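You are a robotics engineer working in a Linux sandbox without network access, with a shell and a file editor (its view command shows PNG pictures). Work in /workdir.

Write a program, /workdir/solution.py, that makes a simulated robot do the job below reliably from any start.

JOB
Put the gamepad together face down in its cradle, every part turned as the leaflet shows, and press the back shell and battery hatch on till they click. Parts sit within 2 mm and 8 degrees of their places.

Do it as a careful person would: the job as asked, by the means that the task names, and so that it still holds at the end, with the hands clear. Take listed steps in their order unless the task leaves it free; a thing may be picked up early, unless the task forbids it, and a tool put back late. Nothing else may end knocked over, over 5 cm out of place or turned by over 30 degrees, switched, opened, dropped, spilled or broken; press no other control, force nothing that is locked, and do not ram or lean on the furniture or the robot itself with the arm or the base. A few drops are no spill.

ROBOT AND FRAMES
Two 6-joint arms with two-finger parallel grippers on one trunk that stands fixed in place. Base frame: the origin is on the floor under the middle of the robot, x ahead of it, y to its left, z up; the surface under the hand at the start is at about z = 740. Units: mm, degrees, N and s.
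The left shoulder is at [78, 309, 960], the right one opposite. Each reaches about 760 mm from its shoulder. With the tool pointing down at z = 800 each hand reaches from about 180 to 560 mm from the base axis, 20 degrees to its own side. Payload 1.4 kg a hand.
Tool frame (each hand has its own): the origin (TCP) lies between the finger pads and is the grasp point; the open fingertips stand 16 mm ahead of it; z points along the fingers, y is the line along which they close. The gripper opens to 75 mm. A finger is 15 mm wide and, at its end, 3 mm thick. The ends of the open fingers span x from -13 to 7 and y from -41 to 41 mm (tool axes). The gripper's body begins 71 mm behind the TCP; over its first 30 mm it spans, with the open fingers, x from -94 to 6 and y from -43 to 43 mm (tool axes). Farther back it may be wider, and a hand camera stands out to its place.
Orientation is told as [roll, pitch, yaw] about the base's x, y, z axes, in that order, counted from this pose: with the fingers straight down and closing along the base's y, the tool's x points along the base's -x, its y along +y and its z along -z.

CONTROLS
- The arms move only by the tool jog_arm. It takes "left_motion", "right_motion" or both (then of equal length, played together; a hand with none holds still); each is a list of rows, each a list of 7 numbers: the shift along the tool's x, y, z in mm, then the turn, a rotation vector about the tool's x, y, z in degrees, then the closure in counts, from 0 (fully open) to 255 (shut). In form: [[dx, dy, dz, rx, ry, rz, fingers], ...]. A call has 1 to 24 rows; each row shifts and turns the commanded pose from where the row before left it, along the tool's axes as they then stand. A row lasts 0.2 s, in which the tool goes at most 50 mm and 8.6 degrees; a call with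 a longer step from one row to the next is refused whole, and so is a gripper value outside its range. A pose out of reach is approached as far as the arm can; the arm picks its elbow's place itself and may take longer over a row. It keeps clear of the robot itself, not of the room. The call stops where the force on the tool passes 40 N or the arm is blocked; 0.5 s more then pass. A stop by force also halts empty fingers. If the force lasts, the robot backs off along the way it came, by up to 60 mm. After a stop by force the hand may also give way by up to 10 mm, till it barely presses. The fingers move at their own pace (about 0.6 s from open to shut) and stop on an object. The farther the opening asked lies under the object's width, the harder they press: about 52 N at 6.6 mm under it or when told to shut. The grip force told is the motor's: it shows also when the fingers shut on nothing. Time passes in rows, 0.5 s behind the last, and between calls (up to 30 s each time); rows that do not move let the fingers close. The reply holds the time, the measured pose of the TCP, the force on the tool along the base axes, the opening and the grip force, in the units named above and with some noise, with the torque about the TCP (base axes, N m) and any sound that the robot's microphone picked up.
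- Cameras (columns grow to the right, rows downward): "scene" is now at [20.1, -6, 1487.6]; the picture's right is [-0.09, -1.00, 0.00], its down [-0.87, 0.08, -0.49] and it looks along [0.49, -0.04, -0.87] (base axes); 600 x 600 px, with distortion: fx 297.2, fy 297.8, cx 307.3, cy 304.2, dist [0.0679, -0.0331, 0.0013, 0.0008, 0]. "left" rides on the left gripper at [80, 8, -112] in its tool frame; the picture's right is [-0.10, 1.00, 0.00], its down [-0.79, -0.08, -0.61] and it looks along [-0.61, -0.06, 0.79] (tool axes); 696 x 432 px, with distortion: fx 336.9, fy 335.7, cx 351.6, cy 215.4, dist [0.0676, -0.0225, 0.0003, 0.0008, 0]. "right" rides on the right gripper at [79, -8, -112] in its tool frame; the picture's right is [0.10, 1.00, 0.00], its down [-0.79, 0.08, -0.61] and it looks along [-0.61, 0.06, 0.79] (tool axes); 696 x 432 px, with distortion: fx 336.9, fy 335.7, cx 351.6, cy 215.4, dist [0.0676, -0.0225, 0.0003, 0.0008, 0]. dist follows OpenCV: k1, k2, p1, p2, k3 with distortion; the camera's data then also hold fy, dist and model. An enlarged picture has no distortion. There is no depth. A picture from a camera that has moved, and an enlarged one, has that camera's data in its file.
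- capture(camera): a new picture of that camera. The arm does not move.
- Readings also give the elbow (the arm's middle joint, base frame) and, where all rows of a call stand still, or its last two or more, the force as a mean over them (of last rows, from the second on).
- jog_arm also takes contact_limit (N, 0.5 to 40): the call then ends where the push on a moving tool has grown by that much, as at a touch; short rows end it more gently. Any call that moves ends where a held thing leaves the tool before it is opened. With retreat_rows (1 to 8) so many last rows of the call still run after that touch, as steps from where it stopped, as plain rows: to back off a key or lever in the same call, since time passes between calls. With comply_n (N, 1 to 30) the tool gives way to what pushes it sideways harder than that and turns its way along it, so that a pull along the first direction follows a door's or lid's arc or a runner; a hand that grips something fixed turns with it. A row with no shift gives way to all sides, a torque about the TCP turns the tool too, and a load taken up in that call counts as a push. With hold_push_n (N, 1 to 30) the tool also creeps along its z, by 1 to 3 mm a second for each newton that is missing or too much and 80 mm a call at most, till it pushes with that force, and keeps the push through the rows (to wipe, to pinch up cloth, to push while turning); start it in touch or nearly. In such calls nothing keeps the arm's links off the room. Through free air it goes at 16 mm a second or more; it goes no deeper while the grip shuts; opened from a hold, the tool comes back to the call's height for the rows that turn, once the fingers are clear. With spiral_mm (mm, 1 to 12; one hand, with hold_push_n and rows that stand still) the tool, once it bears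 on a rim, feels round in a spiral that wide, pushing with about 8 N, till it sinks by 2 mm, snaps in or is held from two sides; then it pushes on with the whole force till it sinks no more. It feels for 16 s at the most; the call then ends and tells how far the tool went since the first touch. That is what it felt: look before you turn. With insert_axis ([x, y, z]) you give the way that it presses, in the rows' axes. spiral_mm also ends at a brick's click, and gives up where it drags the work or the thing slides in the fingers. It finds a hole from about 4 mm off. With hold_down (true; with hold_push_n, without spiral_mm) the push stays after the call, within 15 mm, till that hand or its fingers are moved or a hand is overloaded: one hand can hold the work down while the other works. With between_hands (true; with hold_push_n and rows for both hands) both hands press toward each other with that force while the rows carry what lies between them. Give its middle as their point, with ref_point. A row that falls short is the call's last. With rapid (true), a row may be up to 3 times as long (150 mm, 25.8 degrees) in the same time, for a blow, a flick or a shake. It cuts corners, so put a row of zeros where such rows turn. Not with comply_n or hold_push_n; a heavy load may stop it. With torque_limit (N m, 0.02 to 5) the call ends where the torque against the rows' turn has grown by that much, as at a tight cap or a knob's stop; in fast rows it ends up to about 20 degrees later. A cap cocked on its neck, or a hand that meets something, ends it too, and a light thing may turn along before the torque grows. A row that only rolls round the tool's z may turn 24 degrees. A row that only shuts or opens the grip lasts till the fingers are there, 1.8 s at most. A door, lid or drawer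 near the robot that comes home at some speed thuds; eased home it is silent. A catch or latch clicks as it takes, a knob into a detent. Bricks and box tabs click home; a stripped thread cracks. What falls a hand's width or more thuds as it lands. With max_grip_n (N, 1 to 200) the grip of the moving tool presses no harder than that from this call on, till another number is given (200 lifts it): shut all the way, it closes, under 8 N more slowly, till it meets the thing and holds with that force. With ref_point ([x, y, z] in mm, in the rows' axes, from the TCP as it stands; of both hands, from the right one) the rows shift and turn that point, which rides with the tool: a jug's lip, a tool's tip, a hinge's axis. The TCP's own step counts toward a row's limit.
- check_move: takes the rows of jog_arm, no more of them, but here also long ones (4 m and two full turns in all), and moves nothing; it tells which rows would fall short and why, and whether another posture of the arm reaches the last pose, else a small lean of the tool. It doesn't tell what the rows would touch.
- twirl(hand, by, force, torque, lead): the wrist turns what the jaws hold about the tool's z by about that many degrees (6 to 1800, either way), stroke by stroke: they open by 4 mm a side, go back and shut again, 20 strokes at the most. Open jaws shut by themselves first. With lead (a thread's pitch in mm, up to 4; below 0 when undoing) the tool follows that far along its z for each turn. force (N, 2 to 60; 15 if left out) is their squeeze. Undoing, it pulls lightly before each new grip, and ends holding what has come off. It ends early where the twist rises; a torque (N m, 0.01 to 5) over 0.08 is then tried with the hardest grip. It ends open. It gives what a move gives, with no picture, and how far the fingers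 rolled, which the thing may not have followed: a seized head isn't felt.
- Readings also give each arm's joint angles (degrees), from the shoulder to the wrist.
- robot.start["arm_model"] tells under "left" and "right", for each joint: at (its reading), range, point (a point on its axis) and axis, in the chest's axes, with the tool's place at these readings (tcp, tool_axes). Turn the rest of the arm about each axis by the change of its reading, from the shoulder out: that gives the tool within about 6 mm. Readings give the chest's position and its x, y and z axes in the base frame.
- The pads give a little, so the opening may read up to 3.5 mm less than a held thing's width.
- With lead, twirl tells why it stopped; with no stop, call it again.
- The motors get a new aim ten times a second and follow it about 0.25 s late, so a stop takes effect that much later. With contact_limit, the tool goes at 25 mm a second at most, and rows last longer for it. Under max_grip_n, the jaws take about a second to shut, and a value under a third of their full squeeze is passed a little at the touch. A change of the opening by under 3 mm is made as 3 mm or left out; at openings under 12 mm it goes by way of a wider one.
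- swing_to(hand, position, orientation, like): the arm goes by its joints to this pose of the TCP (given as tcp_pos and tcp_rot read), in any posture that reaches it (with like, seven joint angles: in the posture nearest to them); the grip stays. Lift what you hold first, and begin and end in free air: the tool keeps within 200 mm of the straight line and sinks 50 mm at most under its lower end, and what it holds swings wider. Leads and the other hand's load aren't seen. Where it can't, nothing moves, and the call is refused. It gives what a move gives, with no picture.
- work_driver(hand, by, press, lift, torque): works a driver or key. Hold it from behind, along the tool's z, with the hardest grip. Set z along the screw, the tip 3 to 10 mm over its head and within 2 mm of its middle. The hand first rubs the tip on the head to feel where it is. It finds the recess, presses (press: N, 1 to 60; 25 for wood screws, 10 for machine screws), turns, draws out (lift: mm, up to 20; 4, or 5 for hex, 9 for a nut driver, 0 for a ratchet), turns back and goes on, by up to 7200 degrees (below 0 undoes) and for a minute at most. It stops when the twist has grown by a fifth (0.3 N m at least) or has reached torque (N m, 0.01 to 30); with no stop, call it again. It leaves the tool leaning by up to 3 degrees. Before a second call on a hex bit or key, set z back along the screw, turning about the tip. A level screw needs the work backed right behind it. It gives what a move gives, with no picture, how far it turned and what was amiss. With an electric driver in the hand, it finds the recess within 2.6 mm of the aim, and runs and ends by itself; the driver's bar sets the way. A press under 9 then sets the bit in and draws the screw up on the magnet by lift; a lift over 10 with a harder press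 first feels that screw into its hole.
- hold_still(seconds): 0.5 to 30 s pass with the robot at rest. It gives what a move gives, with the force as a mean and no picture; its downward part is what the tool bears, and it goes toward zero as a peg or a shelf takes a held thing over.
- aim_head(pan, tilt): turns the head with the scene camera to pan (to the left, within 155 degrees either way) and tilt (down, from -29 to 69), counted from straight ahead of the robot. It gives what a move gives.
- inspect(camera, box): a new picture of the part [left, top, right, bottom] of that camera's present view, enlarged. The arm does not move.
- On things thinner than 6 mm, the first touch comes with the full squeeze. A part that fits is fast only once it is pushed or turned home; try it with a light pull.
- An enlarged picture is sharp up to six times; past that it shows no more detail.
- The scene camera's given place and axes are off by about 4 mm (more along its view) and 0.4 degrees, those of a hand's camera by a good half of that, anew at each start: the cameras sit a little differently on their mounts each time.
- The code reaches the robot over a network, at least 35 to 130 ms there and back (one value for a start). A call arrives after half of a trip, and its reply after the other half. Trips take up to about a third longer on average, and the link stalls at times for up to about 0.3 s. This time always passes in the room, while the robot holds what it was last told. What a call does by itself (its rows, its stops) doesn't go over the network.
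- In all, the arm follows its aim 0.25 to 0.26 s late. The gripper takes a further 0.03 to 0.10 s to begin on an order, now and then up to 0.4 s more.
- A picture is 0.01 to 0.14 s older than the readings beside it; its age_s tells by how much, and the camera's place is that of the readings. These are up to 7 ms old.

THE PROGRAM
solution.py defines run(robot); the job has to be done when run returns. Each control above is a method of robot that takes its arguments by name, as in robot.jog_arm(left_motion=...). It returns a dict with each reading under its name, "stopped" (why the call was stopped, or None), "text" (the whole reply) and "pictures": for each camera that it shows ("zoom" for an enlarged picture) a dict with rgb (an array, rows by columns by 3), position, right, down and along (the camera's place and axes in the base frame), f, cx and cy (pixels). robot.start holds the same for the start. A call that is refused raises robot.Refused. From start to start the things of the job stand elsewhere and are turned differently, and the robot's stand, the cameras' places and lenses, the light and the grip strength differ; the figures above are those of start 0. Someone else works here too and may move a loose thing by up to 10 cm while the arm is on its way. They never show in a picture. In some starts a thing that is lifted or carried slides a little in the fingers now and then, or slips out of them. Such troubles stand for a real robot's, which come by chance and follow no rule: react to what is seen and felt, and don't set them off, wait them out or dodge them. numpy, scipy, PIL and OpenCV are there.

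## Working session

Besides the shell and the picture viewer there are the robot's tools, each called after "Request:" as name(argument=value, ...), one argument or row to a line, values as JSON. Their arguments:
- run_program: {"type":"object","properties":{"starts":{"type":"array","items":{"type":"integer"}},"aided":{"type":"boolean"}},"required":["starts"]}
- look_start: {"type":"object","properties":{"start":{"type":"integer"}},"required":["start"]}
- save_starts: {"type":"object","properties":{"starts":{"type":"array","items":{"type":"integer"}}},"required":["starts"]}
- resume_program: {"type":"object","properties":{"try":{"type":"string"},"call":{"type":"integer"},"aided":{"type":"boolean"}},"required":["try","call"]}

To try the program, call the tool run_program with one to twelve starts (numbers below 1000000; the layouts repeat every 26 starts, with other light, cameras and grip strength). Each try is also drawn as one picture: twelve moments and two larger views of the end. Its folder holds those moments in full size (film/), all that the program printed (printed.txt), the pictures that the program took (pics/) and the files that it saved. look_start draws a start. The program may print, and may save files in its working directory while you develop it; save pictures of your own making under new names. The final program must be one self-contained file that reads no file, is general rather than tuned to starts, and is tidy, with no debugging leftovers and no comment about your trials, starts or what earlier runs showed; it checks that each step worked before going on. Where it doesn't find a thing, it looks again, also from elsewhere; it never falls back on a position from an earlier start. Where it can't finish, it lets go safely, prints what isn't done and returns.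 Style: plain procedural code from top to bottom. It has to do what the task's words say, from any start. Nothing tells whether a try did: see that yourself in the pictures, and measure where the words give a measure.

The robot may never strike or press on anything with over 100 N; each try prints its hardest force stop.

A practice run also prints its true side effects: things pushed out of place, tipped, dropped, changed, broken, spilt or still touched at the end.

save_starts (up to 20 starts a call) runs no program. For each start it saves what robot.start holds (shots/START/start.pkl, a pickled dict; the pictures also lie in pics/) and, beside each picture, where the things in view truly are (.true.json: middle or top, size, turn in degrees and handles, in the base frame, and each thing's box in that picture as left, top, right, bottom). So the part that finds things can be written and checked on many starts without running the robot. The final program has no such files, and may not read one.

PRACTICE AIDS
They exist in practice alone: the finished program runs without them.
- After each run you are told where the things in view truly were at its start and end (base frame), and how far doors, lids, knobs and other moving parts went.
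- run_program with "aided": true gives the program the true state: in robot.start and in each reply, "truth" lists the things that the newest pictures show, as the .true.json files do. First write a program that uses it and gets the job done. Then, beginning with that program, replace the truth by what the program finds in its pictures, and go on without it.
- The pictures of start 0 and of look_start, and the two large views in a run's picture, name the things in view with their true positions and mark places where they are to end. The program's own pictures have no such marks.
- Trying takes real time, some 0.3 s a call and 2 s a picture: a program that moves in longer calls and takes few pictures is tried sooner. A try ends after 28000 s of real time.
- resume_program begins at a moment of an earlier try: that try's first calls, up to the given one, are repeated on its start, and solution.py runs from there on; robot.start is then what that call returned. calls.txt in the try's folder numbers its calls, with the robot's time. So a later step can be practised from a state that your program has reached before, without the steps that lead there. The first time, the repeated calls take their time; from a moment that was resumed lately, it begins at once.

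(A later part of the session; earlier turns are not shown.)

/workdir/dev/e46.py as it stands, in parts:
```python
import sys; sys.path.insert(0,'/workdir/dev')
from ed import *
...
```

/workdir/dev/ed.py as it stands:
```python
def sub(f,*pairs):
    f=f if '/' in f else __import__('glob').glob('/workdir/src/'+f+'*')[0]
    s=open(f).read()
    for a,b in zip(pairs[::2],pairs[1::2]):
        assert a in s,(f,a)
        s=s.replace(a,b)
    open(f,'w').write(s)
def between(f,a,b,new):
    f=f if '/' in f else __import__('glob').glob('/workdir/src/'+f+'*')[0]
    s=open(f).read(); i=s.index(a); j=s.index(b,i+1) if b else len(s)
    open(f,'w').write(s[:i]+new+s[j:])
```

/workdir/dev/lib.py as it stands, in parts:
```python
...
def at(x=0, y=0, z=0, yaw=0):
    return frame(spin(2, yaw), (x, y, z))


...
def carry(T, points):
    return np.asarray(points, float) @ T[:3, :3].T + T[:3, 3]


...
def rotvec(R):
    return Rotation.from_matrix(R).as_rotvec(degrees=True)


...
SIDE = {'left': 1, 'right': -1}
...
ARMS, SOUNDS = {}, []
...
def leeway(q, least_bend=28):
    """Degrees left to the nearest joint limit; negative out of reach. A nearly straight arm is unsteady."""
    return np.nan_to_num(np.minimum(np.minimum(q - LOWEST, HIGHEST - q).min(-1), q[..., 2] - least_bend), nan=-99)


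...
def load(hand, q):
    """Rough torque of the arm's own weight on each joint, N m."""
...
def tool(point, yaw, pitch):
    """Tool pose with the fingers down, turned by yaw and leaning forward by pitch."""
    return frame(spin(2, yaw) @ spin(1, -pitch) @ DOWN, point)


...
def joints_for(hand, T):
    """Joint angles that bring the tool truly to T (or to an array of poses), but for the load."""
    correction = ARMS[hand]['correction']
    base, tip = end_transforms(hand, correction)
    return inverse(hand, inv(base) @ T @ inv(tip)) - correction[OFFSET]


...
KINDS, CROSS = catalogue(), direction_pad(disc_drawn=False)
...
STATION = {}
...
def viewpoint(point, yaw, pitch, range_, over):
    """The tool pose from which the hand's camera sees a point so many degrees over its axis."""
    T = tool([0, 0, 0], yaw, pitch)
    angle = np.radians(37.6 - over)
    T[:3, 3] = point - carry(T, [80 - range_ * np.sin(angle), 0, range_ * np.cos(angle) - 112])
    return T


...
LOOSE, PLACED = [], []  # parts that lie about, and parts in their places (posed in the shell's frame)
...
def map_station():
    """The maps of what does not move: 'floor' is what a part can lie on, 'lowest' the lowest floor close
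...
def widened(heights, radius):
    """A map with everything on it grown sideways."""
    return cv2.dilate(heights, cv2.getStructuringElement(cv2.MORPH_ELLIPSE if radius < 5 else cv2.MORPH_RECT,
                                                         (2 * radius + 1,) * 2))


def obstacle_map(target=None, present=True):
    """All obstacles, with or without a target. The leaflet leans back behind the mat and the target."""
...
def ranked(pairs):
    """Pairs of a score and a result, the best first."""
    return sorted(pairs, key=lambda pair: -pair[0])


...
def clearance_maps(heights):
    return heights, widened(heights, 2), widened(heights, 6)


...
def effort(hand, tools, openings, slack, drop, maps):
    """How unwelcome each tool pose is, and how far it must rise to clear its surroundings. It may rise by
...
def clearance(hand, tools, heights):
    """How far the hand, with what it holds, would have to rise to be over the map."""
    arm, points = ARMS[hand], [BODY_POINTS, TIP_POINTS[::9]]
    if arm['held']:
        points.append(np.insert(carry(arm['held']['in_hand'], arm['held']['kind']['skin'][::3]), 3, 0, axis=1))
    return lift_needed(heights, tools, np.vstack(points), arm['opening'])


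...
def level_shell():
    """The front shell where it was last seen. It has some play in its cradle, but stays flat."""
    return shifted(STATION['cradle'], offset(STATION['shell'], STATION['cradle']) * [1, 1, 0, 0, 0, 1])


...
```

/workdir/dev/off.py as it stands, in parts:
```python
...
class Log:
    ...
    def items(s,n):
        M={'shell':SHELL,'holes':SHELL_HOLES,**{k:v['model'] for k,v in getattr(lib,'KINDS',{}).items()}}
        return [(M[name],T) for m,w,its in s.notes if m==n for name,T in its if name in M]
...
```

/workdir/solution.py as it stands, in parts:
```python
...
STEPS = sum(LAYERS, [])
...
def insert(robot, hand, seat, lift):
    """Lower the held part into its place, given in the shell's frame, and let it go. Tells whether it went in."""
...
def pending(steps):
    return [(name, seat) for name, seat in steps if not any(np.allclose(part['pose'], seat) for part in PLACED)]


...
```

```bash
cd /workdir; cat src/m_run.py; ls runs/054_start69; ls runs/054_start69/pics | tail -30; cat runs/054_start69/printed.txt | tail -30
```

```text
# ---------------------------------------------------------------- the job

def prepare(robot):
    """Find the front shell and calibrate both arms on it. The scene camera is the first to look for it, if it
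    is near enough; otherwise, or if that fails, one hand's camera does so, and then the other's."""
    near = norm(STATION['head'][:3, 3] - AHEAD) < 1200
    for scout in ['scene'] * int(near) + list(SIDE):
        with contextlib.suppress(Failure):
            for hand in SIDE:
                ARMS[hand]['correction'] = USUAL_CORRECTION
                swing(robot, hand, PARKED[hand])
            STATION['scout'] = scout
            STATION['cradle'] = shell_by_hand(robot, scout) if scout in SIDE else shell_from_above(robot)
            for hand in sorted(SIDE, key=lambda hand: hand != scout):
                calibrate(robot, hand)
                swing(robot, hand, PARKED[hand])
            STATION['shell'] = STATION['cradle']
            map_station()
            return
    raise Failure('the front shell was not seen clearly enough')


def withdraw(robot):
    """Lay down whatever is still held, on the mat or else straight below, and take the hands away."""
    for hand in holding():
        try:
            put_down(robot, hand, STATION['shell'] @ dict(STEPS)[ARMS[hand]['held']['name']])
        except Failure:
            recover(robot)
    for hand in holding():
        with contextlib.suppress(Failure):
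            glide(robot, hand, [raised(tool_pose(hand), clearance(hand, tool_pose(hand), obstacle_map())[0] + 1)], 5)
            let_go(robot, hand, ARMS[hand]['held'])
    for hand in SIDE if 'fixed' in STATION else []:
        with contextlib.suppress(Failure):
            park(robot, hand)


def run(robot):
    for record in (ARMS, SOUNDS, STATION, LOOSE, PLACED, MISTAKEN, LOST, TRIED):
        record.clear()
    start_arms(robot)
    start_cameras(robot)
    try:
        prepare(robot)
        survey(robot, usual_views(robot), KINDS)
        for layer in LAYERS:
            fit_layer(robot, layer)
        check_shoulders(robot)
    except (Failure, robot.Refused) as trouble:
        print(f'Stopped: {trouble}. Not fitted: {", ".join(name for name, _ in pending(STEPS))}.')
    withdraw(robot)
calls.txt
ck_lyingback.pkl
ck_shellon.pkl
ck_touch.pkl
film
film.png
log.pkl
notes.txt
pics
printed.txt
solution.py
670_zoom.json
670_zoom.png
674_zoom.json
674_zoom.png
677_zoom.json
677_zoom.png
684_zoom.json
684_zoom.png
687_zoom.json
687_zoom.png
689_zoom.json
689_zoom.png
691_zoom.json
691_zoom.png
697_zoom.json
697_zoom.png
702_zoom.json
702_zoom.png
719_zoom.json
719_zoom.png
736_zoom.json
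736_zoom.png
741_zoom.json
741_zoom.png
746_zoom.json
746_zoom.png
real 374 cpu 13
```

```bash
cd /workdir; python3 - <<'E'
import sys; sys.path.insert(0,'dev')
from ed import sub
sub('m_run', """        print(f'Stopped: {trouble}. Not fitted: {", ".join(name for name, _ in pending(STEPS))}.')""",
"""        print(f'Stopped: {trouble}. Not fitted: {", ".join(name for name, _ in pending(STEPS)) or "none"}.')""")
E
python3 dev/final.py; python3 -m py_compile solution.py && echo ok; grep -n "note(\|checkpoint(\|restore(\|open(" solution.py; wc solution.py; diff dev/clean_053.py solution.py; python3 -m pyflakes solution.py 2>&1 | head; uptime; nproc
```

```text
unused globals: set()
2329 lines
ok
  2328  15007 115004 solution.py
2215a2216,2276
> # ---------------------------------------------------------------- the shoulder buttons under the back shell
> 
> def view_of_caps(robot):
>     """A picture of the shoulder buttons' caps, taken from the side so that the back shell does not hide them."""
>     caps = carry(STATION['shell'], [(34, 41, 10), (34, -41, 10)])
>     point, heights, options = caps.mean(0), widened(obstacle_map(), 15) + 8, []
>     for hand, yaw, pitch in itertools.product(SIDE, range(-90, 91, 10), range(-5, 45, 5)):
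>         T = viewpoint(point, yaw, pitch, 230, 18)
>         if leeway(joints_for(hand, T)) > 8 and clearance(hand, T, heights)[0] < 0:
>             behind = (point - (T @ ARMS[hand]['mount'])[:3, 3]) @ STATION['shell'][:3, 0]
>             options.append((-max(behind, 15) - pitch, (hand, T)))
>     if not options:
>         raise Failure('no hand gets a view of the shoulder buttons')
>     hand, T = ranked(options)[0][1]
>     visit(robot, hand, T)
>     return snap(robot, hand, caps, 22)
> 
> 
> def is_askew(view, part):
>     """Whether a shoulder button is seen to have swung round its pin."""
>     place, pin = STATION['shell'] @ part['pose'], at(x=-3)
>     others = [(model, T) for model, T in surroundings() if model is not part['kind']['model']]
>     prior = belief(0.6, 0.6, 0.3, 0.3, 0.3, 3)
>     score, T = ranked(judge(part['kind'], place @ pin @ at(yaw=yaw) @ inv(pin), view, prior, others, (6, 4, 2.5))
>                       for yaw in range(-20, 21, 4))[0]
>     return score > 0.25 and abs(offset(T, place)[5]) > 5.5
> 
> 
> def square_up(robot, part):
>     """Nudge a shoulder button's cap with one fingertip on each side of its pin."""
>     face = level_shell() @ part['pose'] @ at(5.8, 0, 4.5)
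>     leaning = np.array([tool([0, 0, 0], 0, pitch) for pitch in range(0, 35, 5)]) @ at(-7, 0, -11)
>     before, against = face @ at(x=9) @ leaning, face @ at(x=-3) @ leaning
>     costs = {hand: effort(hand, before, 14, 0, 0, clearance_maps(obstacle_map()))[0] for hand in SIDE}
>     hand = min(SIDE, key=lambda hand: costs[hand].min())
>     k = costs[hand].argmin()
>     if np.isinf(costs[hand][k]):
>         return
>     visit(robot, hand, raised(before[k], HOVER))
>     set_fingers(robot, hand, 14)
>     glide(robot, hand, [raised(before[k], 8), before[k]], 4)
>     glide(robot, hand, [against[k]], 2)
>     glide(robot, hand, [before[k]], 3)
>     rise(robot, hand, HOVER)
>     set_fingers(robot, hand, 75)
> 
> 
> def check_shoulders(robot):
>     """The back shell can swing a shoulder button round its pin as it goes on: look, and set it straight."""
>     for tries_left in (2, 1, 0):
>         view = view_of_caps(robot)
>         locate_base(view, 1, [])
>         askew = [part for part in PLACED if part['name'] == 'shoulder button' and is_askew(view, part)]
>         if not askew:
>             return
>         for part in askew if tries_left else []:
>             square_up(robot, part)
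>     PLACED[:] = [part for part in PLACED if all(part is not other for other in askew)]
>     raise Failure('a shoulder button stays askew')
> 
> 
2263a2325
>         check_shoulders(robot)
2265c2327
<         print(f'Stopped: {trouble}. Not fitted: {", ".join(name for name, _ in pending(STEPS))}.')
---
>         print(f'Stopped: {trouble}. Not fitted: {", ".join(name for name, _ in pending(STEPS)) or "none"}.')
python3.13: No module named pyflakes
 08:05:56 up 22:22,  0 users,  load average: 0.03, 0.04, 0.17
2
```

```bash
cd /workdir; cp solution.py dev/clean_055.py; rm -rf src_055; cp -r src src_055; ls runs/*/ck_review*.pkl 2>/dev/null | awk -F/ '{print $2, $3}' | sort -k1,1 | awk '{a[$1]=a[$1]" "$2} END{for(k in a) print k, a[k]}' | sort | tail -45; cat dev/build.sh; grep -n "def restore" -A22 dev/*.py | head -50
```

```text
034_start1  ck_review10.pkl ck_review15.pkl ck_review16.pkl ck_review17.pkl ck_review19.pkl ck_review20.pkl
034_start3  ck_review10.pkl ck_review15.pkl ck_review16.pkl ck_review17.pkl ck_review19.pkl ck_review20.pkl
034_start5  ck_review10.pkl
034_start8  ck_review10.pkl ck_review15.pkl ck_review16.pkl ck_review17.pkl ck_review19.pkl ck_review20.pkl
035_start5  ck_review15.pkl ck_review16.pkl ck_review17.pkl ck_review19.pkl ck_review20.pkl
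036_start13  ck_review10.pkl ck_review15.pkl ck_review16.pkl ck_review17.pkl ck_review19.pkl ck_review20.pkl
036_start15  ck_review10.pkl ck_review15.pkl ck_review16.pkl ck_review17.pkl ck_review19.pkl ck_review20.pkl
036_start16  ck_review10.pkl ck_review15.pkl ck_review16.pkl ck_review17.pkl ck_review19.pkl ck_review20.pkl
036_start17  ck_review10.pkl ck_review15.pkl ck_review16.pkl ck_review17.pkl ck_review19.pkl ck_review20.pkl
036_start18  ck_review10.pkl ck_review15.pkl ck_review16.pkl ck_review17.pkl ck_review19.pkl ck_review20.pkl
036_start19  ck_review10.pkl ck_review15.pkl ck_review16.pkl ck_review17.pkl ck_review19.pkl ck_review20.pkl
036_start20  ck_review10.pkl ck_review15.pkl ck_review16.pkl ck_review17.pkl ck_review19.pkl ck_review20.pkl
036_start21  ck_review10.pkl ck_review15.pkl ck_review16.pkl ck_review17.pkl ck_review19.pkl ck_review20.pkl
036_start22  ck_review10.pkl ck_review15.pkl ck_review16.pkl ck_review17.pkl ck_review19.pkl ck_review20.pkl
036_start24  ck_review10.pkl
040_start26  ck_review10.pkl ck_review15.pkl ck_review16.pkl ck_review17.pkl ck_review19.pkl ck_review20.pkl
040_start27  ck_review10.pkl ck_review15.pkl ck_review16.pkl ck_review17.pkl ck_review19.pkl ck_review20.pkl
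040_start28  ck_review10.pkl ck_review15.pkl ck_review16.pkl ck_review17.pkl ck_review19.pkl ck_review20.pkl
040_start29  ck_review10.pkl ck_review15.pkl ck_review16.pkl ck_review17.pkl ck_review19.pkl ck_review20.pkl
040_start30  ck_review10.pkl ck_review15.pkl ck_review16.pkl ck_review17.pkl ck_review19.pkl ck_review20.pkl
040_start31  ck_review10.pkl ck_review15.pkl ck_review16.pkl ck_review17.pkl ck_review19.pkl ck_review20.pkl
040_start32  ck_review10.pkl ck_review15.pkl ck_review16.pkl ck_review17.pkl ck_review19.pkl ck_review20.pkl
040_start39  ck_review10.pkl ck_review15.pkl ck_review16.pkl ck_review17.pkl ck_review19.pkl ck_review20.pkl
040_start40  ck_review10.pkl ck_review15.pkl ck_review16.pkl ck_review17.pkl ck_review19.pkl ck_review20.pkl
040_start49  ck_review10.pkl ck_review15.pkl ck_review16.pkl ck_review17.pkl ck_review19.pkl ck_review20.pkl
040_start50  ck_review10.pkl ck_review15.pkl ck_review16.pkl
042_start34  ck_review10.pkl ck_review15.pkl ck_review16.pkl ck_review17.pkl ck_review19.pkl ck_review20.pkl
042_start35  ck_review10.pkl ck_review15.pkl ck_review16.pkl ck_review17.pkl ck_review19.pkl ck_review20.pkl
042_start36  ck_review10.pkl ck_review15.pkl ck_review16.pkl ck_review17.pkl ck_review19.pkl ck_review20.pkl
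042_start37  ck_review10.pkl ck_review15.pkl ck_review16.pkl ck_review17.pkl ck_review19.pkl ck_review20.pkl
042_start38  ck_review10.pkl ck_review15.pkl ck_review16.pkl ck_review17.pkl ck_review19.pkl ck_review20.pkl
042_start41  ck_review10.pkl ck_review15.pkl ck_review16.pkl ck_review17.pkl ck_review19.pkl ck_review20.pkl
042_start42  ck_review10.pkl ck_review15.pkl ck_review16.pkl ck_review17.pkl ck_review19.pkl ck_review20.pkl
042_start43  ck_review10.pkl ck_review15.pkl ck_review16.pkl ck_review17.pkl ck_review19.pkl ck_review20.pkl
042_start44  ck_review10.pkl ck_review15.pkl ck_review16.pkl ck_review17.pkl ck_review19.pkl ck_review20.pkl
042_start51  ck_review10.pkl ck_review15.pkl ck_review16.pkl ck_review17.pkl ck_review19.pkl ck_review20.pkl
042_start76  ck_review10.pkl ck_review15.pkl ck_review16.pkl ck_review17.pkl ck_review19.pkl ck_review20.pkl
049_start60  ck_review10.pkl ck_review15.pkl ck_review16.pkl ck_review17.pkl ck_review19.pkl ck_review20.pkl
049_start65  ck_review10.pkl ck_review15.pkl ck_review16.pkl ck_review17.pkl ck_review19.pkl ck_review20.pkl
049_start66  ck_review10.pkl ck_review15.pkl ck_review16.pkl ck_review17.pkl ck_review19.pkl ck_review20.pkl
050_start52  ck_review10.pkl ck_review15.pkl ck_review16.pkl ck_review17.pkl ck_review19.pkl ck_review20.pkl
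050_start67  ck_review10.pkl ck_review15.pkl ck_review16.pkl ck_review17.pkl ck_review19.pkl ck_review20.pkl
050_start68  ck_review10.pkl ck_review15.pkl ck_review16.pkl ck_review17.pkl ck_review19.pkl ck_review20.pkl
050_start69  ck_review10.pkl ck_review15.pkl ck_review16.pkl ck_review17.pkl ck_review19.pkl ck_review20.pkl
#!/bin/bash
# usage: build.sh [extra.py]  -> solution.py with development hook ; lib.py for offline use
cd /workdir
(echo "import os; os.environ['OMP_NUM_THREADS']=os.environ['OPENBLAS_NUM_THREADS']='1'"; cat src/*.py $1 dev/hook.py) > solution.py
(cat src/*.py; echo "def note(*a,**k): pass") > dev/lib.py
python3 -c "import ast;ast.parse(open('solution.py').read())"
dev/hook.py:50:def restore():
dev/hook.py-51-    import base64
dev/hook.py-52-    if 'RESUME' not in globals(): return False
dev/hook.py-53-    d = pickle.loads(base64.b64decode(RESUME)); full = lambda p: p and dict(p, kind=KINDS[p['name']])
dev/hook.py-54-    for h, a in d['arms'].items(): ARMS[h] = dict(a, held=full(a['held']))
dev/hook.py-55-    STATION['scout'] = 'scene'; STATION.update(d['station']); map_station(); LOOSE[:] = map(full, d['loose']); PLACED[:] = map(full, d['placed']); MISTAKEN[:] = d['mistaken']; CALLS[0] = d['call']
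dev/hook.py-56-    LOST.update(d.get('lost', ()))
dev/hook.py-57-    for p in LOOSE + PLACED: p.setdefault('handled', 'width' in p); p.setdefault('misses', 0); p.setdefault('eye', STATION['head'][:3, 3])
dev/hook.py-58-    return True
dev/hook.py-59-_run = run
dev/hook.py-60-def run(robot):
dev/hook.py-61-    robot = Counted(robot)
dev/hook.py-62-    try: _run(robot)
dev/hook.py-63-    except Exception: traceback.print_exc(file=__import__('sys').stdout)
dev/hook.py-64-    finally:
dev/hook.py-65-        print('real', round(time.time() - T0), 'cpu', round(time.process_time()))
dev/hook.py-66-        pickle.dump(dict(moves=MOVES, views=VIEWS, notes=NOTES, truth=robot.truth, arms={h: {k: v for k, v in a.items() if k not in ('reply', 'held')} for h, a in ARMS.items()},
dev/hook.py-67-                         station={k: v for k, v in STATION.items() if k not in ('floor', 'fixed', 'lowest', 'cradle area')}), open('log.pkl', 'wb'))
--
dev/off.py:18:    def restore(s):
dev/off.py-19-        for h,a in s.d['arms'].items(): ARMS[h]=dict(a,held=None)
dev/off.py-20-        STATION.update(s.d['station'])
dev/off.py-21-def draw(view,items,g=0.7,others=(),im=None):
dev/off.py-22-    im=gam(view['rgb'],g) if im is None else im; cols=[(255,0,0),(0,255,255),(255,255,0),(255,0,255)]
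dev/off.py-23-    for k,(M,T) in enumerate(items):
dev/off.py-24-        P,D=edge_points(M,T,view,others,gap=4,most=1200)
dev/off.py-25-        if len(P):
dev/off.py-26-            for u,v in project(view,carry(T,P)): cv2.circle(im,(int(round(u*16)),int(round(v*16))),8,cols[k%4],-1,cv2.LINE_AA,4)
dev/off.py-27-    return im
dev/off.py-28-def p6(T): return np.r_[T[:3,3],rotvec(T[:3,:3])]
dev/off.py-29-def ortho(view,T,z,xr,yr,s=5,g=0.6,grid=10):
dev/off.py-30-    """x up, y left"""
dev/off.py-31-    xs=np.arange(xr[1],xr[0],-1/s); ys=np.arange(yr[1],yr[0],-1/s); Y,X=np.meshgrid(ys,xs)
dev/off.py-32-    uv=project(view,carry(T,np.c_[X.ravel(),Y.ravel(),np.full(X.size,z)])).reshape(*X.shape,2).astype(np.float32)
dev/off.py-33-    im=gam(cv2.remap(view['rgb'],uv,None,cv2.INTER_CUBIC),g)
dev/off.py-34-    for x in range(int(np.ceil(xr[0]/grid))*grid,xr[1],grid):
dev/off.py-35-        for y in range(int(np.ceil(yr[0]/grid))*grid,yr[1],grid):
dev/off.py-36-            cv2.drawMarker(im,(int((yr[1]-y)*s),int((xr[1]-x)*s)),(255,0,0) if x and y else (0,255,255),cv2.MARKER_CROSS,5)
dev/off.py-37-    return im
dev/off.py-38-if __name__=='__main__':
dev/off.py-39-    L=Log(sys.argv[1]); ids=[]
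dev/off.py-40-    for a in sys.argv[2].split(','): ids+=list(range(int(a.split('-')[0]),int(a.split('-')[-1])+1))
```

```bash
cd /workdir; (cat src/*.py; echo "def note(*a,**k): pass") > dev/lib.py; cat > dev/t_caps.py <<'E'
import os; os.environ['OMP_NUM_THREADS']=os.environ['OPENBLAS_NUM_THREADS']='1'
import sys, glob, pickle, time
sys.path.insert(0,'/workdir/dev')
from lib import *
seen=set()
fs=sorted(glob.glob('runs/0[345]*/ck_review20.pkl'),reverse=True)
par=int(sys.argv[1])
for f in fs:
    s=int(f.split('start')[1].split('/')[0])
    if s%26 in seen or (s%26)%2!=par: continue
    seen.add(s%26)
    try:
        d=pickle.load(open(f,'rb')); full=lambda p: p and dict(p,kind=KINDS[p['name']])
        for h,a in d['arms'].items(): ARMS[h]=dict(a,held=None)
        STATION.clear(); STATION['scout']='scene'; STATION.update(d['station']); map_station(); LOOSE[:]=map(full,d['loose']); PLACED[:]=map(full,d['placed'])
        caps = carry(STATION['shell'], [(34, 41, 10), (34, -41, 10)])
        point, heights, options = caps.mean(0), widened(obstacle_map(), 15) + 8, []
        for hand, yaw, pitch in itertools.product(SIDE, range(-90, 91, 10), range(-5, 45, 5)):
            T = viewpoint(point, yaw, pitch, 230, 18)
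            if leeway(joints_for(hand, T)) > 8 and clearance(hand, T, heights)[0] < 0:
                behind = (point - (T @ ARMS[hand]['mount'])[:3, 3]) @ STATION['shell'][:3, 0]
                options.append((-max(behind, 15) - pitch, (hand, yaw,pitch,round(behind))))
        out=[]
        for part in PLACED:
            if part['name']=='shoulder button':
                face = level_shell() @ part['pose'] @ at(5.8, 0, 4.5)
                leaning = np.array([tool([0, 0, 0], 0, pitch) for pitch in range(0, 35, 5)]) @ at(-7, 0, -11)
                before = face @ at(x=9) @ leaning
                costs = {hand: effort(hand, before, 14, 0, 0, clearance_maps(obstacle_map()))[0] for hand in SIDE}
                hand = min(SIDE, key=lambda hand: costs[hand].min()); out.append((hand,int(costs[hand].argmin()),round(float(costs[hand].min()),1)))
        print(s,s%26,STATION['shell'][:2,3].round(),round(float(rotvec(STATION['shell'][:3,:3])[2])),len(options),ranked(options)[0] if options else None,out,flush=True)
    except Exception as e: print(s,'ERR',repr(e),flush=True)
E
(timeout 80 python3 dev/t_caps.py 0 > /tmp/c0.txt &  timeout 80 python3 dev/t_caps.py 1 > /tmp/c1.txt; wait); cat /tmp/c0.txt /tmp/c1.txt
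```

```text
68 16 [467.  65.] 0 141 (-10, ('left', 90, -5, 9)) [('left', 5, 2.3), ('left', 4, 1.5)]
52 0 [463. -27.] 1 146 (np.float64(-10.103006279661384), ('right', -80, -5, 15)) [('right', 4, 1.5), ('left', 5, 2.0)]
66 14 [378. -80.] 0 232 (-10, ('right', 70, -5, 14)) [('right', 0, 0.7), ('right', 1, 0.8)]
60 8 [369. 124.] 0 216 (-10, ('left', -90, -5, -7)) [('left', 0, 0.6), ('left', 0, 0.5)]
76 24 [525. -27.] 0 92 (np.float64(-44.55279252359033), ('right', 80, 25, 20)) [('right', 5, 2.2), ('right', 6, 5.2)]
44 18 [486. -31.] 0 137 (np.float64(-15.41146615814107), ('right', -80, -5, 20)) [('right', 4, 1.5), ('right', 6, 2.5)]
38 12 [426.  71.] 0 213 (-10, ('left', -90, -5, -7)) [('left', 2, 1.1), ('left', 1, 0.7)]
36 10 [518.  24.] 0 91 (-50, ('left', -90, 35, -9)) [('right', 6, 3.7), ('left', 6, 2.6)]
32 6 [421.  27.] -1 220 (np.float64(-10.619065643065323), ('left', 80, -5, 16)) [('right', 3, 1.4), ('left', 2, 1.0)]
30 4 [466. -78.] 0 140 (np.float64(-11.745936806464773), ('right', -80, -5, 17)) [('right', 3, 1.4), ('right', 5, 2.0)]
28 2 [374.  72.] -1 258 (-10, ('left', -90, -5, -6)) [('left', 0, 0.7), ('left', 0, 0.5)]
22 22 [415.  67.] 1 210 (np.float64(-11.570156505559208), ('left', 80, -5, 17)) [('left', 3, 1.2), ('left', 1, 0.9)]
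20 20 [424.  19.] -1 222 (np.float64(-12.9830181530407), ('right', -80, -5, 18)) [('right', 3, 1.4), ('left', 2, 0.9)]
69 17 [368.  76.] 0 255 (-10, ('left', -90, -5, -9)) [('left', 1, 0.7), ('left', 0, 0.5)]
67 15 [481. 115.] -1 141 (-10, ('left', 90, -5, 7)) [('left', 4, 1.6), ('left', 3, 1.2)]
65 13 [417. -81.] -1 215 (-10, ('right', 90, -5, -8)) [('right', 1, 0.8), ('right', 3, 1.2)]
51 25 [470. 119.] -1 174 (-10, ('left', 80, -5, 14)) [('left', 4, 1.5), ('left', 3, 1.1)]
37 11 [476. -30.] 0 140 (-30, ('right', 80, 15, 14)) [('right', 4, 1.7), ('left', 5, 2.1)]
35 9 [474. 123.] 0 179 (-10, ('left', 90, -5, 9)) [('left', 3, 1.4), ('left', 2, 0.9)]
49 23 [468.  68.] 0 159 (np.float64(-13.025281754738465), ('left', 80, -5, 18)) [('left', 5, 1.9), ('left', 3, 1.2)]
31 5 [376.  69.] -1 261 (-10, ('left', -90, -5, -6)) [('left', 1, 0.7), ('left', 0, 0.6)]
29 3 [472. -33.] -1 140 (np.float64(-32.97340841711457), ('right', 80, 15, 18)) [('right', 4, 1.7), ('left', 5, 2.1)]
27 1 [370. -32.] 0 274 (-10, ('right', 80, -5, 3)) [('right', 0, 0.6), ('right', 2, 0.9)]
21 21 [375.  68.] -1 253 (-10, ('left', -90, -5, -6)) [('left', 1, 0.7), ('left', 0, 0.5)]
19 19 [429. -83.] 0 210 (np.float64(-12.540872625251602), ('right', -80, -5, 18)) [('right', 1, 0.8), ('right', 3, 1.2)]
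```

Request:
run_program(
  starts=[90,91,93,102,111,114],
)

```text
start 90: the program ran to its end; ended at 1558 s after 892 calls; force stops 0; side effects: none; picture: runs/055_start90/film.png
truly, at the start (base frame, mm): pad button middle [322.0, 111.0, 757.0], turned -159.0 degrees; pad button middle [336.0, 292.0, 757.0], turned -156.0 degrees; pad button middle [590.0, 323.0, 757.0], turned 118.0 degrees; home button middle [500.0, 362.0, 757.0], turned -59.0 degrees; pad button middle [441.0, 287.0, 757.0], turned -123.0 degrees; large contact pad middle [500.0, 295.0, 759.0], turned -82.0 degrees; shoulder button middle [553.0, 328.0, 756.0], turned -36.0 degrees; rumble motor middle [323.0, -85.0, 758.0], turned -19.0 degrees; menu button middle [575.0, 364.0, 757.0], turned 169.0 degrees; large contact pad middle [500.0, 225.0, 759.0], turned -102.0 degrees; shoulder button middle [515.0, 165.0, 756.0], turned 140.0 degrees; rumble motor middle [398.0, -261.0, 758.0], turned 160.0 degrees; direction pad middle [588.0, 186.0, 757.0], turned -68.0 degrees; small contact pad middle [565.0, 265.0, 759.0], turned -98.0 degrees; gamepad circuit board middle [550.0, 35.0, 760.0], turned -86.0 degrees; penlight cell middle [400.0, -80.0, 758.0], turned -90.0 degrees
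truly, at the end (base frame, mm): pad button middle [423.0, 128.0, 759.0], turned -127.0 degrees; pad button middle [423.0, 102.0, 759.0], turned -145.0 degrees; pad button middle [410.0, 115.0, 759.0], turned 42.0 degrees; home button middle [431.0, 70.0, 759.0], turned 92.0 degrees; shoulder button middle [453.0, 28.0, 765.0], turned -92.0 degrees; menu button middle [417.0, 58.0, 759.0], turned 91.0 degrees; shoulder button middle [453.0, 110.0, 765.0], turned -90.0 degrees; gamepad circuit board middle [418.0, 69.0, 774.0], turned -90.0 degrees; gamepad back shell middle [402.0, 69.0, 779.0], turned -90.0 degrees; battery hatch middle [420.0, 69.0, 790.0], turned 90.0 degrees; yellow small plug middle [556.0, 451.0, 749.0], turned 90.0 degrees; purple small plug middle [553.0, 527.0, 749.0], turned 90.0 degrees; blue flat plug middle [564.0, 489.0, 749.0], turned 90.0 degrees; red flat plug middle [562.0, 565.0, 749.0], turned 90.0 degrees; green small plug middle [552.0, 603.0, 749.0], turned 90.0 degrees

start 91: the program ran to its end; ended at 1479 s after 841 calls; force stops 0; side effects: none; picture: runs/055_start91/film.png
truly, at the start (base frame, mm): pad button middle [615.0, 94.0, 747.0], turned -77.0 degrees; pad button middle [315.0, 23.0, 757.0], turned -47.0 degrees; pad button middle [578.0, -17.0, 757.0], turned 177.0 degrees; home button middle [582.0, 54.0, 757.0], turned 72.0 degrees; pad button middle [484.0, -11.0, 757.0], turned 177.0 degrees; menu button middle [311.0, -27.0, 757.0], turned 97.0 degrees; large contact pad middle [500.0, 145.0, 759.0], turned -82.0 degrees; shoulder button middle [489.0, -123.0, 756.0], turned 51.0 degrees; rumble motor middle [391.0, -391.0, 758.0], turned -162.0 degrees; menu button middle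 [449.0, 100.0, 757.0], turned 160.0 degrees; large contact pad middle [500.0, 75.0, 759.0], turned -102.0 degrees; shoulder button middle [424.0, 202.0, 756.0], turned -165.0 degrees; rumble motor middle [433.0, -422.0, 758.0], turned -51.0 degrees; direction pad middle [591.0, 207.0, 757.0], turned 48.0 degrees; small contact pad middle [565.0, 115.0, 759.0], turned -98.0 degrees; gamepad circuit board middle [550.0, -115.0, 760.0], turned -86.0 degrees
truly, at the end (base frame, mm): pad button middle [409.0, -33.0, 759.0], turned 70.0 degrees; home button middle [432.0, -79.0, 759.0], turned 113.0 degrees; pad button middle [435.0, -33.0, 759.0], turned 166.0 degrees; large contact pad middle [423.0, -125.0, 768.0], turned 0.0 degrees; shoulder button middle [453.0, -38.0, 765.0], turned -90.0 degrees; menu button middle [417.0, -90.0, 759.0], turned 90.0 degrees; large contact pad middle [422.0, -33.0, 768.0], turned 1.0 degrees; shoulder button middle [453.0, -120.0, 765.0], turned -88.0 degrees; small contact pad middle [425.0, -79.0, 768.0], turned -90.0 degrees; gamepad circuit board middle [419.0, -79.0, 774.0], turned -90.0 degrees; gamepad back shell middle [402.0, -80.0, 779.0], turned -90.0 degrees; battery hatch middle [420.0, -79.0, 790.0], turned -90.0 degrees; green small plug middle [552.0, 453.0, 749.0], turned 90.0 degrees; purple small plug middle [553.0, 377.0, 749.0], turned 90.0 degrees; red flat plug middle [562.0, 415.0, 749.0], turned 90.0 degrees; gamepad front shell middle [402.0, -80.0, 767.0], turned -90.0 degrees

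start 93: the program ran to its end; ended at 1673 s after 926 calls; force stops 0; side effects: none; picture: runs/055_start93/film.png
truly, at the start (base frame, mm): pad button middle [367.0, 99.0, 757.0], turned -60.0 degrees; pad button middle [687.0, 321.0, 747.0], turned 53.0 degrees; pad button middle [428.0, 415.0, 757.0], turned 80.0 degrees; home button middle [576.0, 413.0, 757.0], turned 78.0 degrees; pad button middle [455.0, 413.0, 757.0], turned -175.0 degrees; menu button middle [399.0, 401.0, 757.0], turned 55.0 degrees; large contact pad middle [550.0, 345.0, 759.0], turned -82.0 degrees; shoulder button middle [493.0, 339.0, 756.0], turned 1.0 degrees; rumble motor middle [523.0, -117.0, 758.0], turned 103.0 degrees; menu button middle [506.0, 293.0, 757.0], turned -69.0 degrees; large contact pad middle [550.0, 275.0, 759.0], turned -102.0 degrees; shoulder button middle [541.0, 64.0, 756.0], turned 28.0 degrees; direction pad middle [498.0, 411.0, 757.0], turned 151.0 degrees; small contact pad middle [615.0, 315.0, 759.0], turned -98.0 degrees; gamepad circuit board middle [600.0, 85.0, 760.0], turned -86.0 degrees; penlight cell middle [546.0, 217.0, 757.0], turned 151.0 degrees
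truly, at the end (base frame, mm): pad button middle [472.0, 178.0, 759.0], turned -15.0 degrees; pad button middle [473.0, 153.0, 759.0], turned 34.0 degrees; pad button middle [459.0, 165.0, 759.0], turned 116.0 degrees; home button middle [481.0, 120.0, 759.0], turned 77.0 degrees; pad button middle [486.0, 165.0, 759.0], turned 133.0 degrees; menu button middle [467.0, 108.0, 759.0], turned -90.0 degrees; large contact pad middle [473.0, 73.0, 768.0], turned -90.0 degrees; shoulder button middle [503.0, 79.0, 765.0], turned -89.0 degrees; shoulder button middle [502.0, 161.0, 765.0], turned -90.0 degrees; direction pad middle [473.0, 74.0, 759.0], turned 90.0 degrees; gamepad circuit board middle [469.0, 119.0, 774.0], turned -90.0 degrees; gamepad back shell middle [453.0, 120.0, 779.0], turned -90.0 degrees; battery hatch middle [471.0, 120.0, 790.0], turned -90.0 degrees; yellow small plug middle [606.0, 501.0, 749.0], turned 90.0 degrees

start 102: the program ran to its end; ended at 2028 s after 1116 calls; force stops 0; side effects: none; picture: runs/055_start102/film.png
truly, at the start (base frame, mm): pad button middle [406.0, 74.0, 757.0], turned -26.0 degrees; pad button middle [382.0, -46.0, 746.0], turned -118.0 degrees; pad button middle [597.0, 1.0, 757.0], turned 13.0 degrees; home button middle [557.0, 77.0, 757.0], turned -11.0 degrees; pad button middle [487.0, 74.0, 757.0], turned 78.0 degrees; menu button middle [425.0, 236.0, 757.0], turned -85.0 degrees; large contact pad middle [600.0, 195.0, 759.0], turned -82.0 degrees; shoulder button middle [527.0, 187.0, 756.0], turned 10.0 degrees; rumble motor middle [533.0, -350.0, 758.0], turned 151.0 degrees; menu button middle [638.0, 243.0, 757.0], turned -15.0 degrees; large contact pad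 middle [600.0, 125.0, 759.0], turned -102.0 degrees; shoulder button middle [657.0, 44.0, 756.0], turned 55.0 degrees; rumble motor middle [519.0, -291.0, 758.0], turned 33.0 degrees; direction pad middle [491.0, 261.0, 757.0], turned -27.0 degrees; small contact pad middle [665.0, 165.0, 759.0], turned -98.0 degrees; gamepad circuit board middle [650.0, -65.0, 760.0], turned -86.0 degrees
truly, at the end (base frame, mm): pad button middle [522.0, 30.0, 759.0], turned -75.0 degrees; pad button middle [510.0, 17.0, 759.0], turned 84.0 degrees; home button middle [532.0, -28.0, 759.0], turned -25.0 degrees; pad button middle [536.0, 17.0, 759.0], turned -141.0 degrees; menu button middle [517.0, -18.0, 759.0], turned -90.0 degrees; shoulder button middle [553.0, -70.0, 765.0], turned -89.0 degrees; menu button middle [516.0, -40.0, 759.0], turned -90.0 degrees; shoulder button middle [552.0, 12.0, 765.0], turned -90.0 degrees; gamepad circuit board middle [519.0, -29.0, 774.0], turned -90.0 degrees; gamepad back shell middle [503.0, -29.0, 779.0], turned -89.0 degrees; battery hatch middle [521.0, -29.0, 790.0], turned -89.0 degrees

start 111: the program ran to its end; ended at 1678 s after 914 calls; force stops 0; side effects: none; picture: runs/055_start111/film.png
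truly, at the start (base frame, mm): pad button middle [298.0, 218.0, 746.0], turned 73.0 degrees; pad button middle [416.0, 261.0, 757.0], turned -6.0 degrees; home button middle [561.0, 266.0, 757.0], turned -144.0 degrees; pad button middle [540.0, -48.0, 757.0], turned 139.0 degrees; menu button middle [706.0, 215.0, 747.0], turned 20.0 degrees; large contact pad middle [550.0, 195.0, 759.0], turned -82.0 degrees; shoulder button middle [614.0, 220.0, 756.0], turned 116.0 degrees; rumble motor middle [464.0, -354.0, 758.0], turned -160.0 degrees; menu button middle [448.0, 176.0, 757.0], turned 164.0 degrees; large contact pad middle [550.0, 125.0, 759.0], turned -102.0 degrees; shoulder button middle [567.0, 74.0, 756.0], turned -76.0 degrees; direction pad middle [488.0, 239.0, 757.0], turned -153.0 degrees; small contact pad middle [615.0, 165.0, 759.0], turned -98.0 degrees; gamepad circuit board middle [600.0, -65.0, 760.0], turned -86.0 degrees; penlight cell middle [450.0, -180.0, 758.0], turned -90.0 degrees; penlight cell middle [638.0, -186.0, 757.0], turned 43.0 degrees
truly, at the end (base frame, mm): pad button middle [472.0, 29.0, 759.0], turned 157.0 degrees; pad button middle [473.0, 4.0, 759.0], turned 72.0 degrees; home button middle [481.0, -30.0, 759.0], turned -145.0 degrees; pad button middle [486.0, 17.0, 759.0], turned -170.0 degrees; shoulder button middle [504.0, -70.0, 765.0], turned -90.0 degrees; menu button middle [467.0, -19.0, 759.0], turned -92.0 degrees; large contact pad middle [473.0, 17.0, 768.0], turned -89.0 degrees; shoulder button middle [503.0, 12.0, 765.0], turned -88.0 degrees; gamepad circuit board middle [469.0, -29.0, 774.0], turned -90.0 degrees; penlight cell middle [462.0, -29.0, 788.0], turned 90.0 degrees; gamepad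 back shell middle [453.0, -30.0, 779.0], turned -90.0 degrees; battery hatch middle [471.0, -30.0, 790.0], turned -90.0 degrees; purple small plug middle [603.0, 427.0, 749.0], turned 90.0 degrees; green small plug middle [602.0, 503.0, 749.0], turned 90.0 degrees; red flat plug middle [612.0, 465.0, 749.0], turned 90.0 degrees; yellow small plug middle [606.0, 351.0, 749.0], turned 90.0 degrees

start 114: the program ran to its end; ended at 1843 s after 1019 calls; force stops 0; side effects: none; picture: runs/055_start114/film.png
truly, at the start (base frame, mm): pad button middle [398.0, 141.0, 747.0], turned 70.0 degrees; pad button middle [448.0, 301.0, 757.0], turned -131.0 degrees; pad button middle [499.0, 240.0, 757.0], turned 114.0 degrees; home button middle [504.0, 311.0, 757.0], turned 61.0 degrees; pad button middle [673.0, 292.0, 757.0], turned 177.0 degrees; menu button middle [450.0, 260.0, 759.0], turned -90.0 degrees; large contact pad middle [600.0, 245.0, 759.0], turned -82.0 degrees; shoulder button middle [561.0, 291.0, 756.0], turned 172.0 degrees; rumble motor middle [422.0, -224.0, 758.0], turned -41.0 degrees; menu button middle [576.0, 42.0, 757.0], turned 20.0 degrees; large contact pad middle [600.0, 175.0, 759.0], turned -102.0 degrees; shoulder button middle [518.0, 136.0, 756.0], turned 178.0 degrees; rumble motor middle [561.0, -198.0, 758.0], turned 18.0 degrees; direction pad middle [608.0, 85.0, 757.0], turned -113.0 degrees; small contact pad middle [665.0, 215.0, 759.0], turned -98.0 degrees; gamepad circuit board middle [650.0, -15.0, 760.0], turned -86.0 degrees
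truly, at the end (base frame, mm): pad button middle [524.0, 78.0, 759.0], turned 52.0 degrees; pad button middle [537.0, 66.0, 759.0], turned 22.0 degrees; menu button middle [517.0, 9.0, 759.0], turned -91.0 degrees; shoulder button middle [553.0, -21.0, 765.0], turned -90.0 degrees; menu button middle [517.0, 31.0, 759.0], turned 90.0 degrees; shoulder button middle [554.0, 60.0, 765.0], turned -90.0 degrees; gamepad circuit board middle [519.0, 20.0, 774.0], turned -91.0 degrees; gamepad back shell middle [503.0, 20.0, 779.0], turned -91.0 degrees; battery hatch middle [521.0, 20.0, 790.0], turned -91.0 degrees
```

```bash
cd /workdir; for d in runs/055_*; do echo "$d: $(cat $d/printed.txt | head -5)"; done; grep -n "hatch" src/*.py | head -20
```

```text
runs/055_start102: 
runs/055_start111: 
runs/055_start114: 
runs/055_start90: 
runs/055_start91: 
runs/055_start93: 
src/e_parts.py:77:def hatch():
src/e_parts.py:143:        'hatch': describe(
src/e_parts.py:144:            hatch(), 'slate', grip((0, 0, 3), x, 41.9, 3) + grip((0, 0, 3), y, 59.9, 3),
src/e_parts.py:190:          [('hatch', at(BAY, 0, 9 + BACK_TOP + 8.4))]]
```

View /workdir/runs/055_start90/film.png

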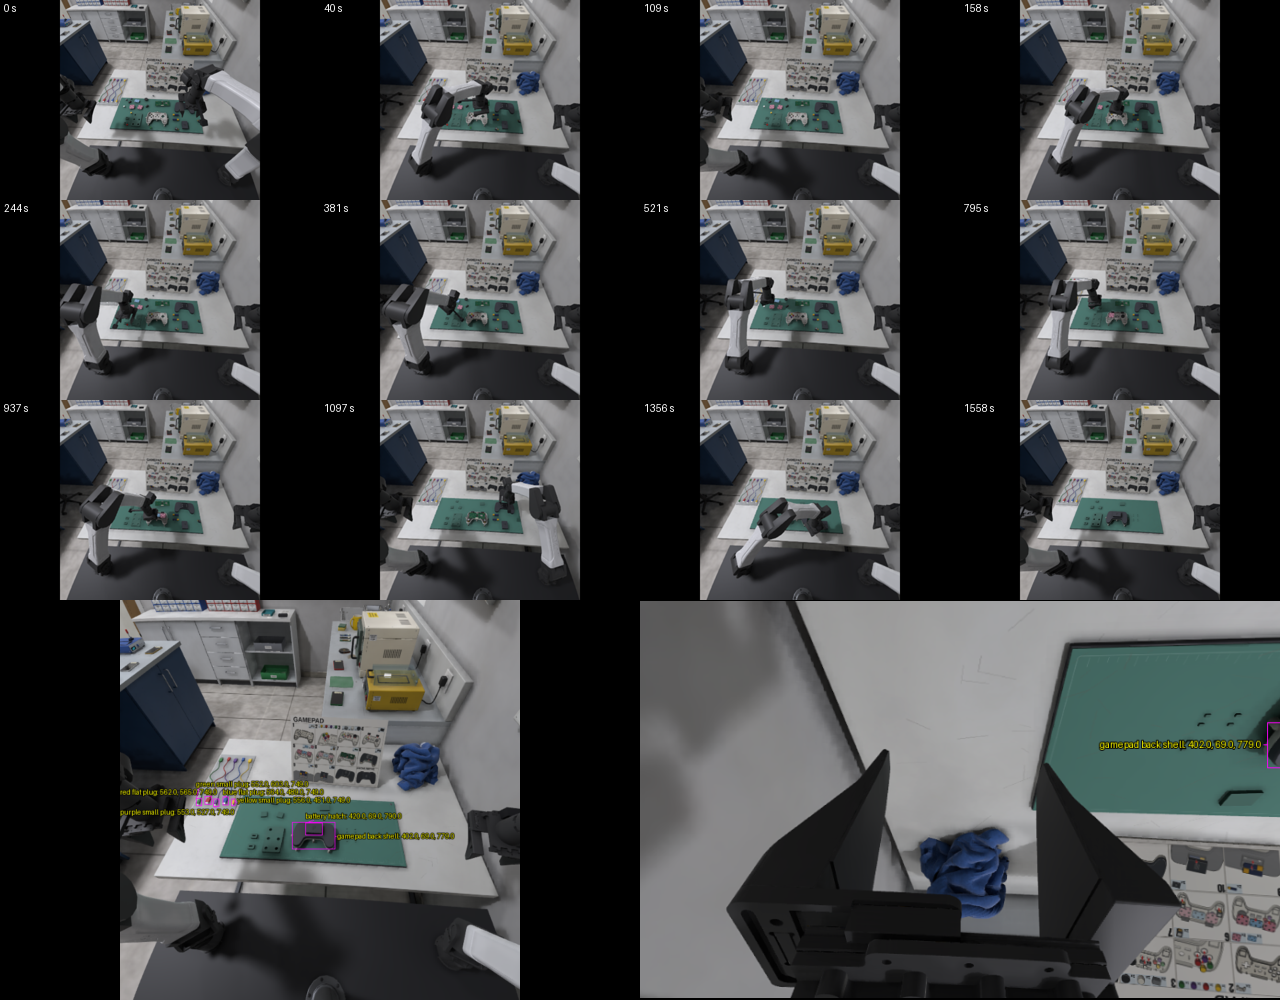

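```bash
cd /workdir; sed -n 74,86p src/e_parts.py; sed -n 140,148p src/e_parts.py; ls runs/055_start90/pics | tail -24; ls runs/055_start91/pics | tail -12
```

```text
    return shape([solid(lathe(0, 0, profile) @ spin(0, -90).T, colour) for profile, colour in profiles])


def hatch():
    profile = (0, -8.4), (0, 7.95), (0.9, 8.4)
    body = np.vstack([level(rectangle(0, 0, 41.9 - bevel, 59.9 - bevel), z) for bevel, z in profile])
    return shape([solid(body, 'slate')], [line(level(rectangle(0, y, 20, 1.36), 8.6)) for y in (-6, -2, 2, 6)])


def turns(axis, count):
    return spin(axis, np.arange(count) * 360 / count)


        'circuit board': describe(
            circuit_board(), 'board', board_grips + grip((-22, 0, 3), y, 23.8, 2, 1.5),
            one, '+z', entry=6.5, drop=2, lever=35, force=20),
        'hatch': describe(
            hatch(), 'slate', grip((0, 0, 3), x, 41.9, 3) + grip((0, 0, 3), y, 59.9, 3),
            turns(2, 2), '+z', entry=8, drop=0, lever=30, force=20, proud=2, crown=(0, 0, 8.6)),
        'large pad': describe(
            large, 'pink', grip((0, 0, 0), x + y, 40, 2),
            turns(2, 4), '+z -z', entry=5, drop=1.5, lever=21, force=8),
898_zoom.json
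898_zoom.png
902_zoom.json
902_zoom.png
906_zoom.json
906_zoom.png
908_zoom.json
908_zoom.png
911_zoom.json
911_zoom.png
916_zoom.json
916_zoom.png
924_zoom.json
924_zoom.png
928_zoom.json
928_zoom.png
930_zoom.json
930_zoom.png
933_zoom.json
933_zoom.png
937_zoom.json
937_zoom.png
951_zoom.json
951_zoom.png
864_zoom.json
864_zoom.png
866_zoom.json
866_zoom.png
868_zoom.json
868_zoom.png
874_zoom.json
874_zoom.png
882_zoom.json
882_zoom.png
897_zoom.json
897_zoom.png
```

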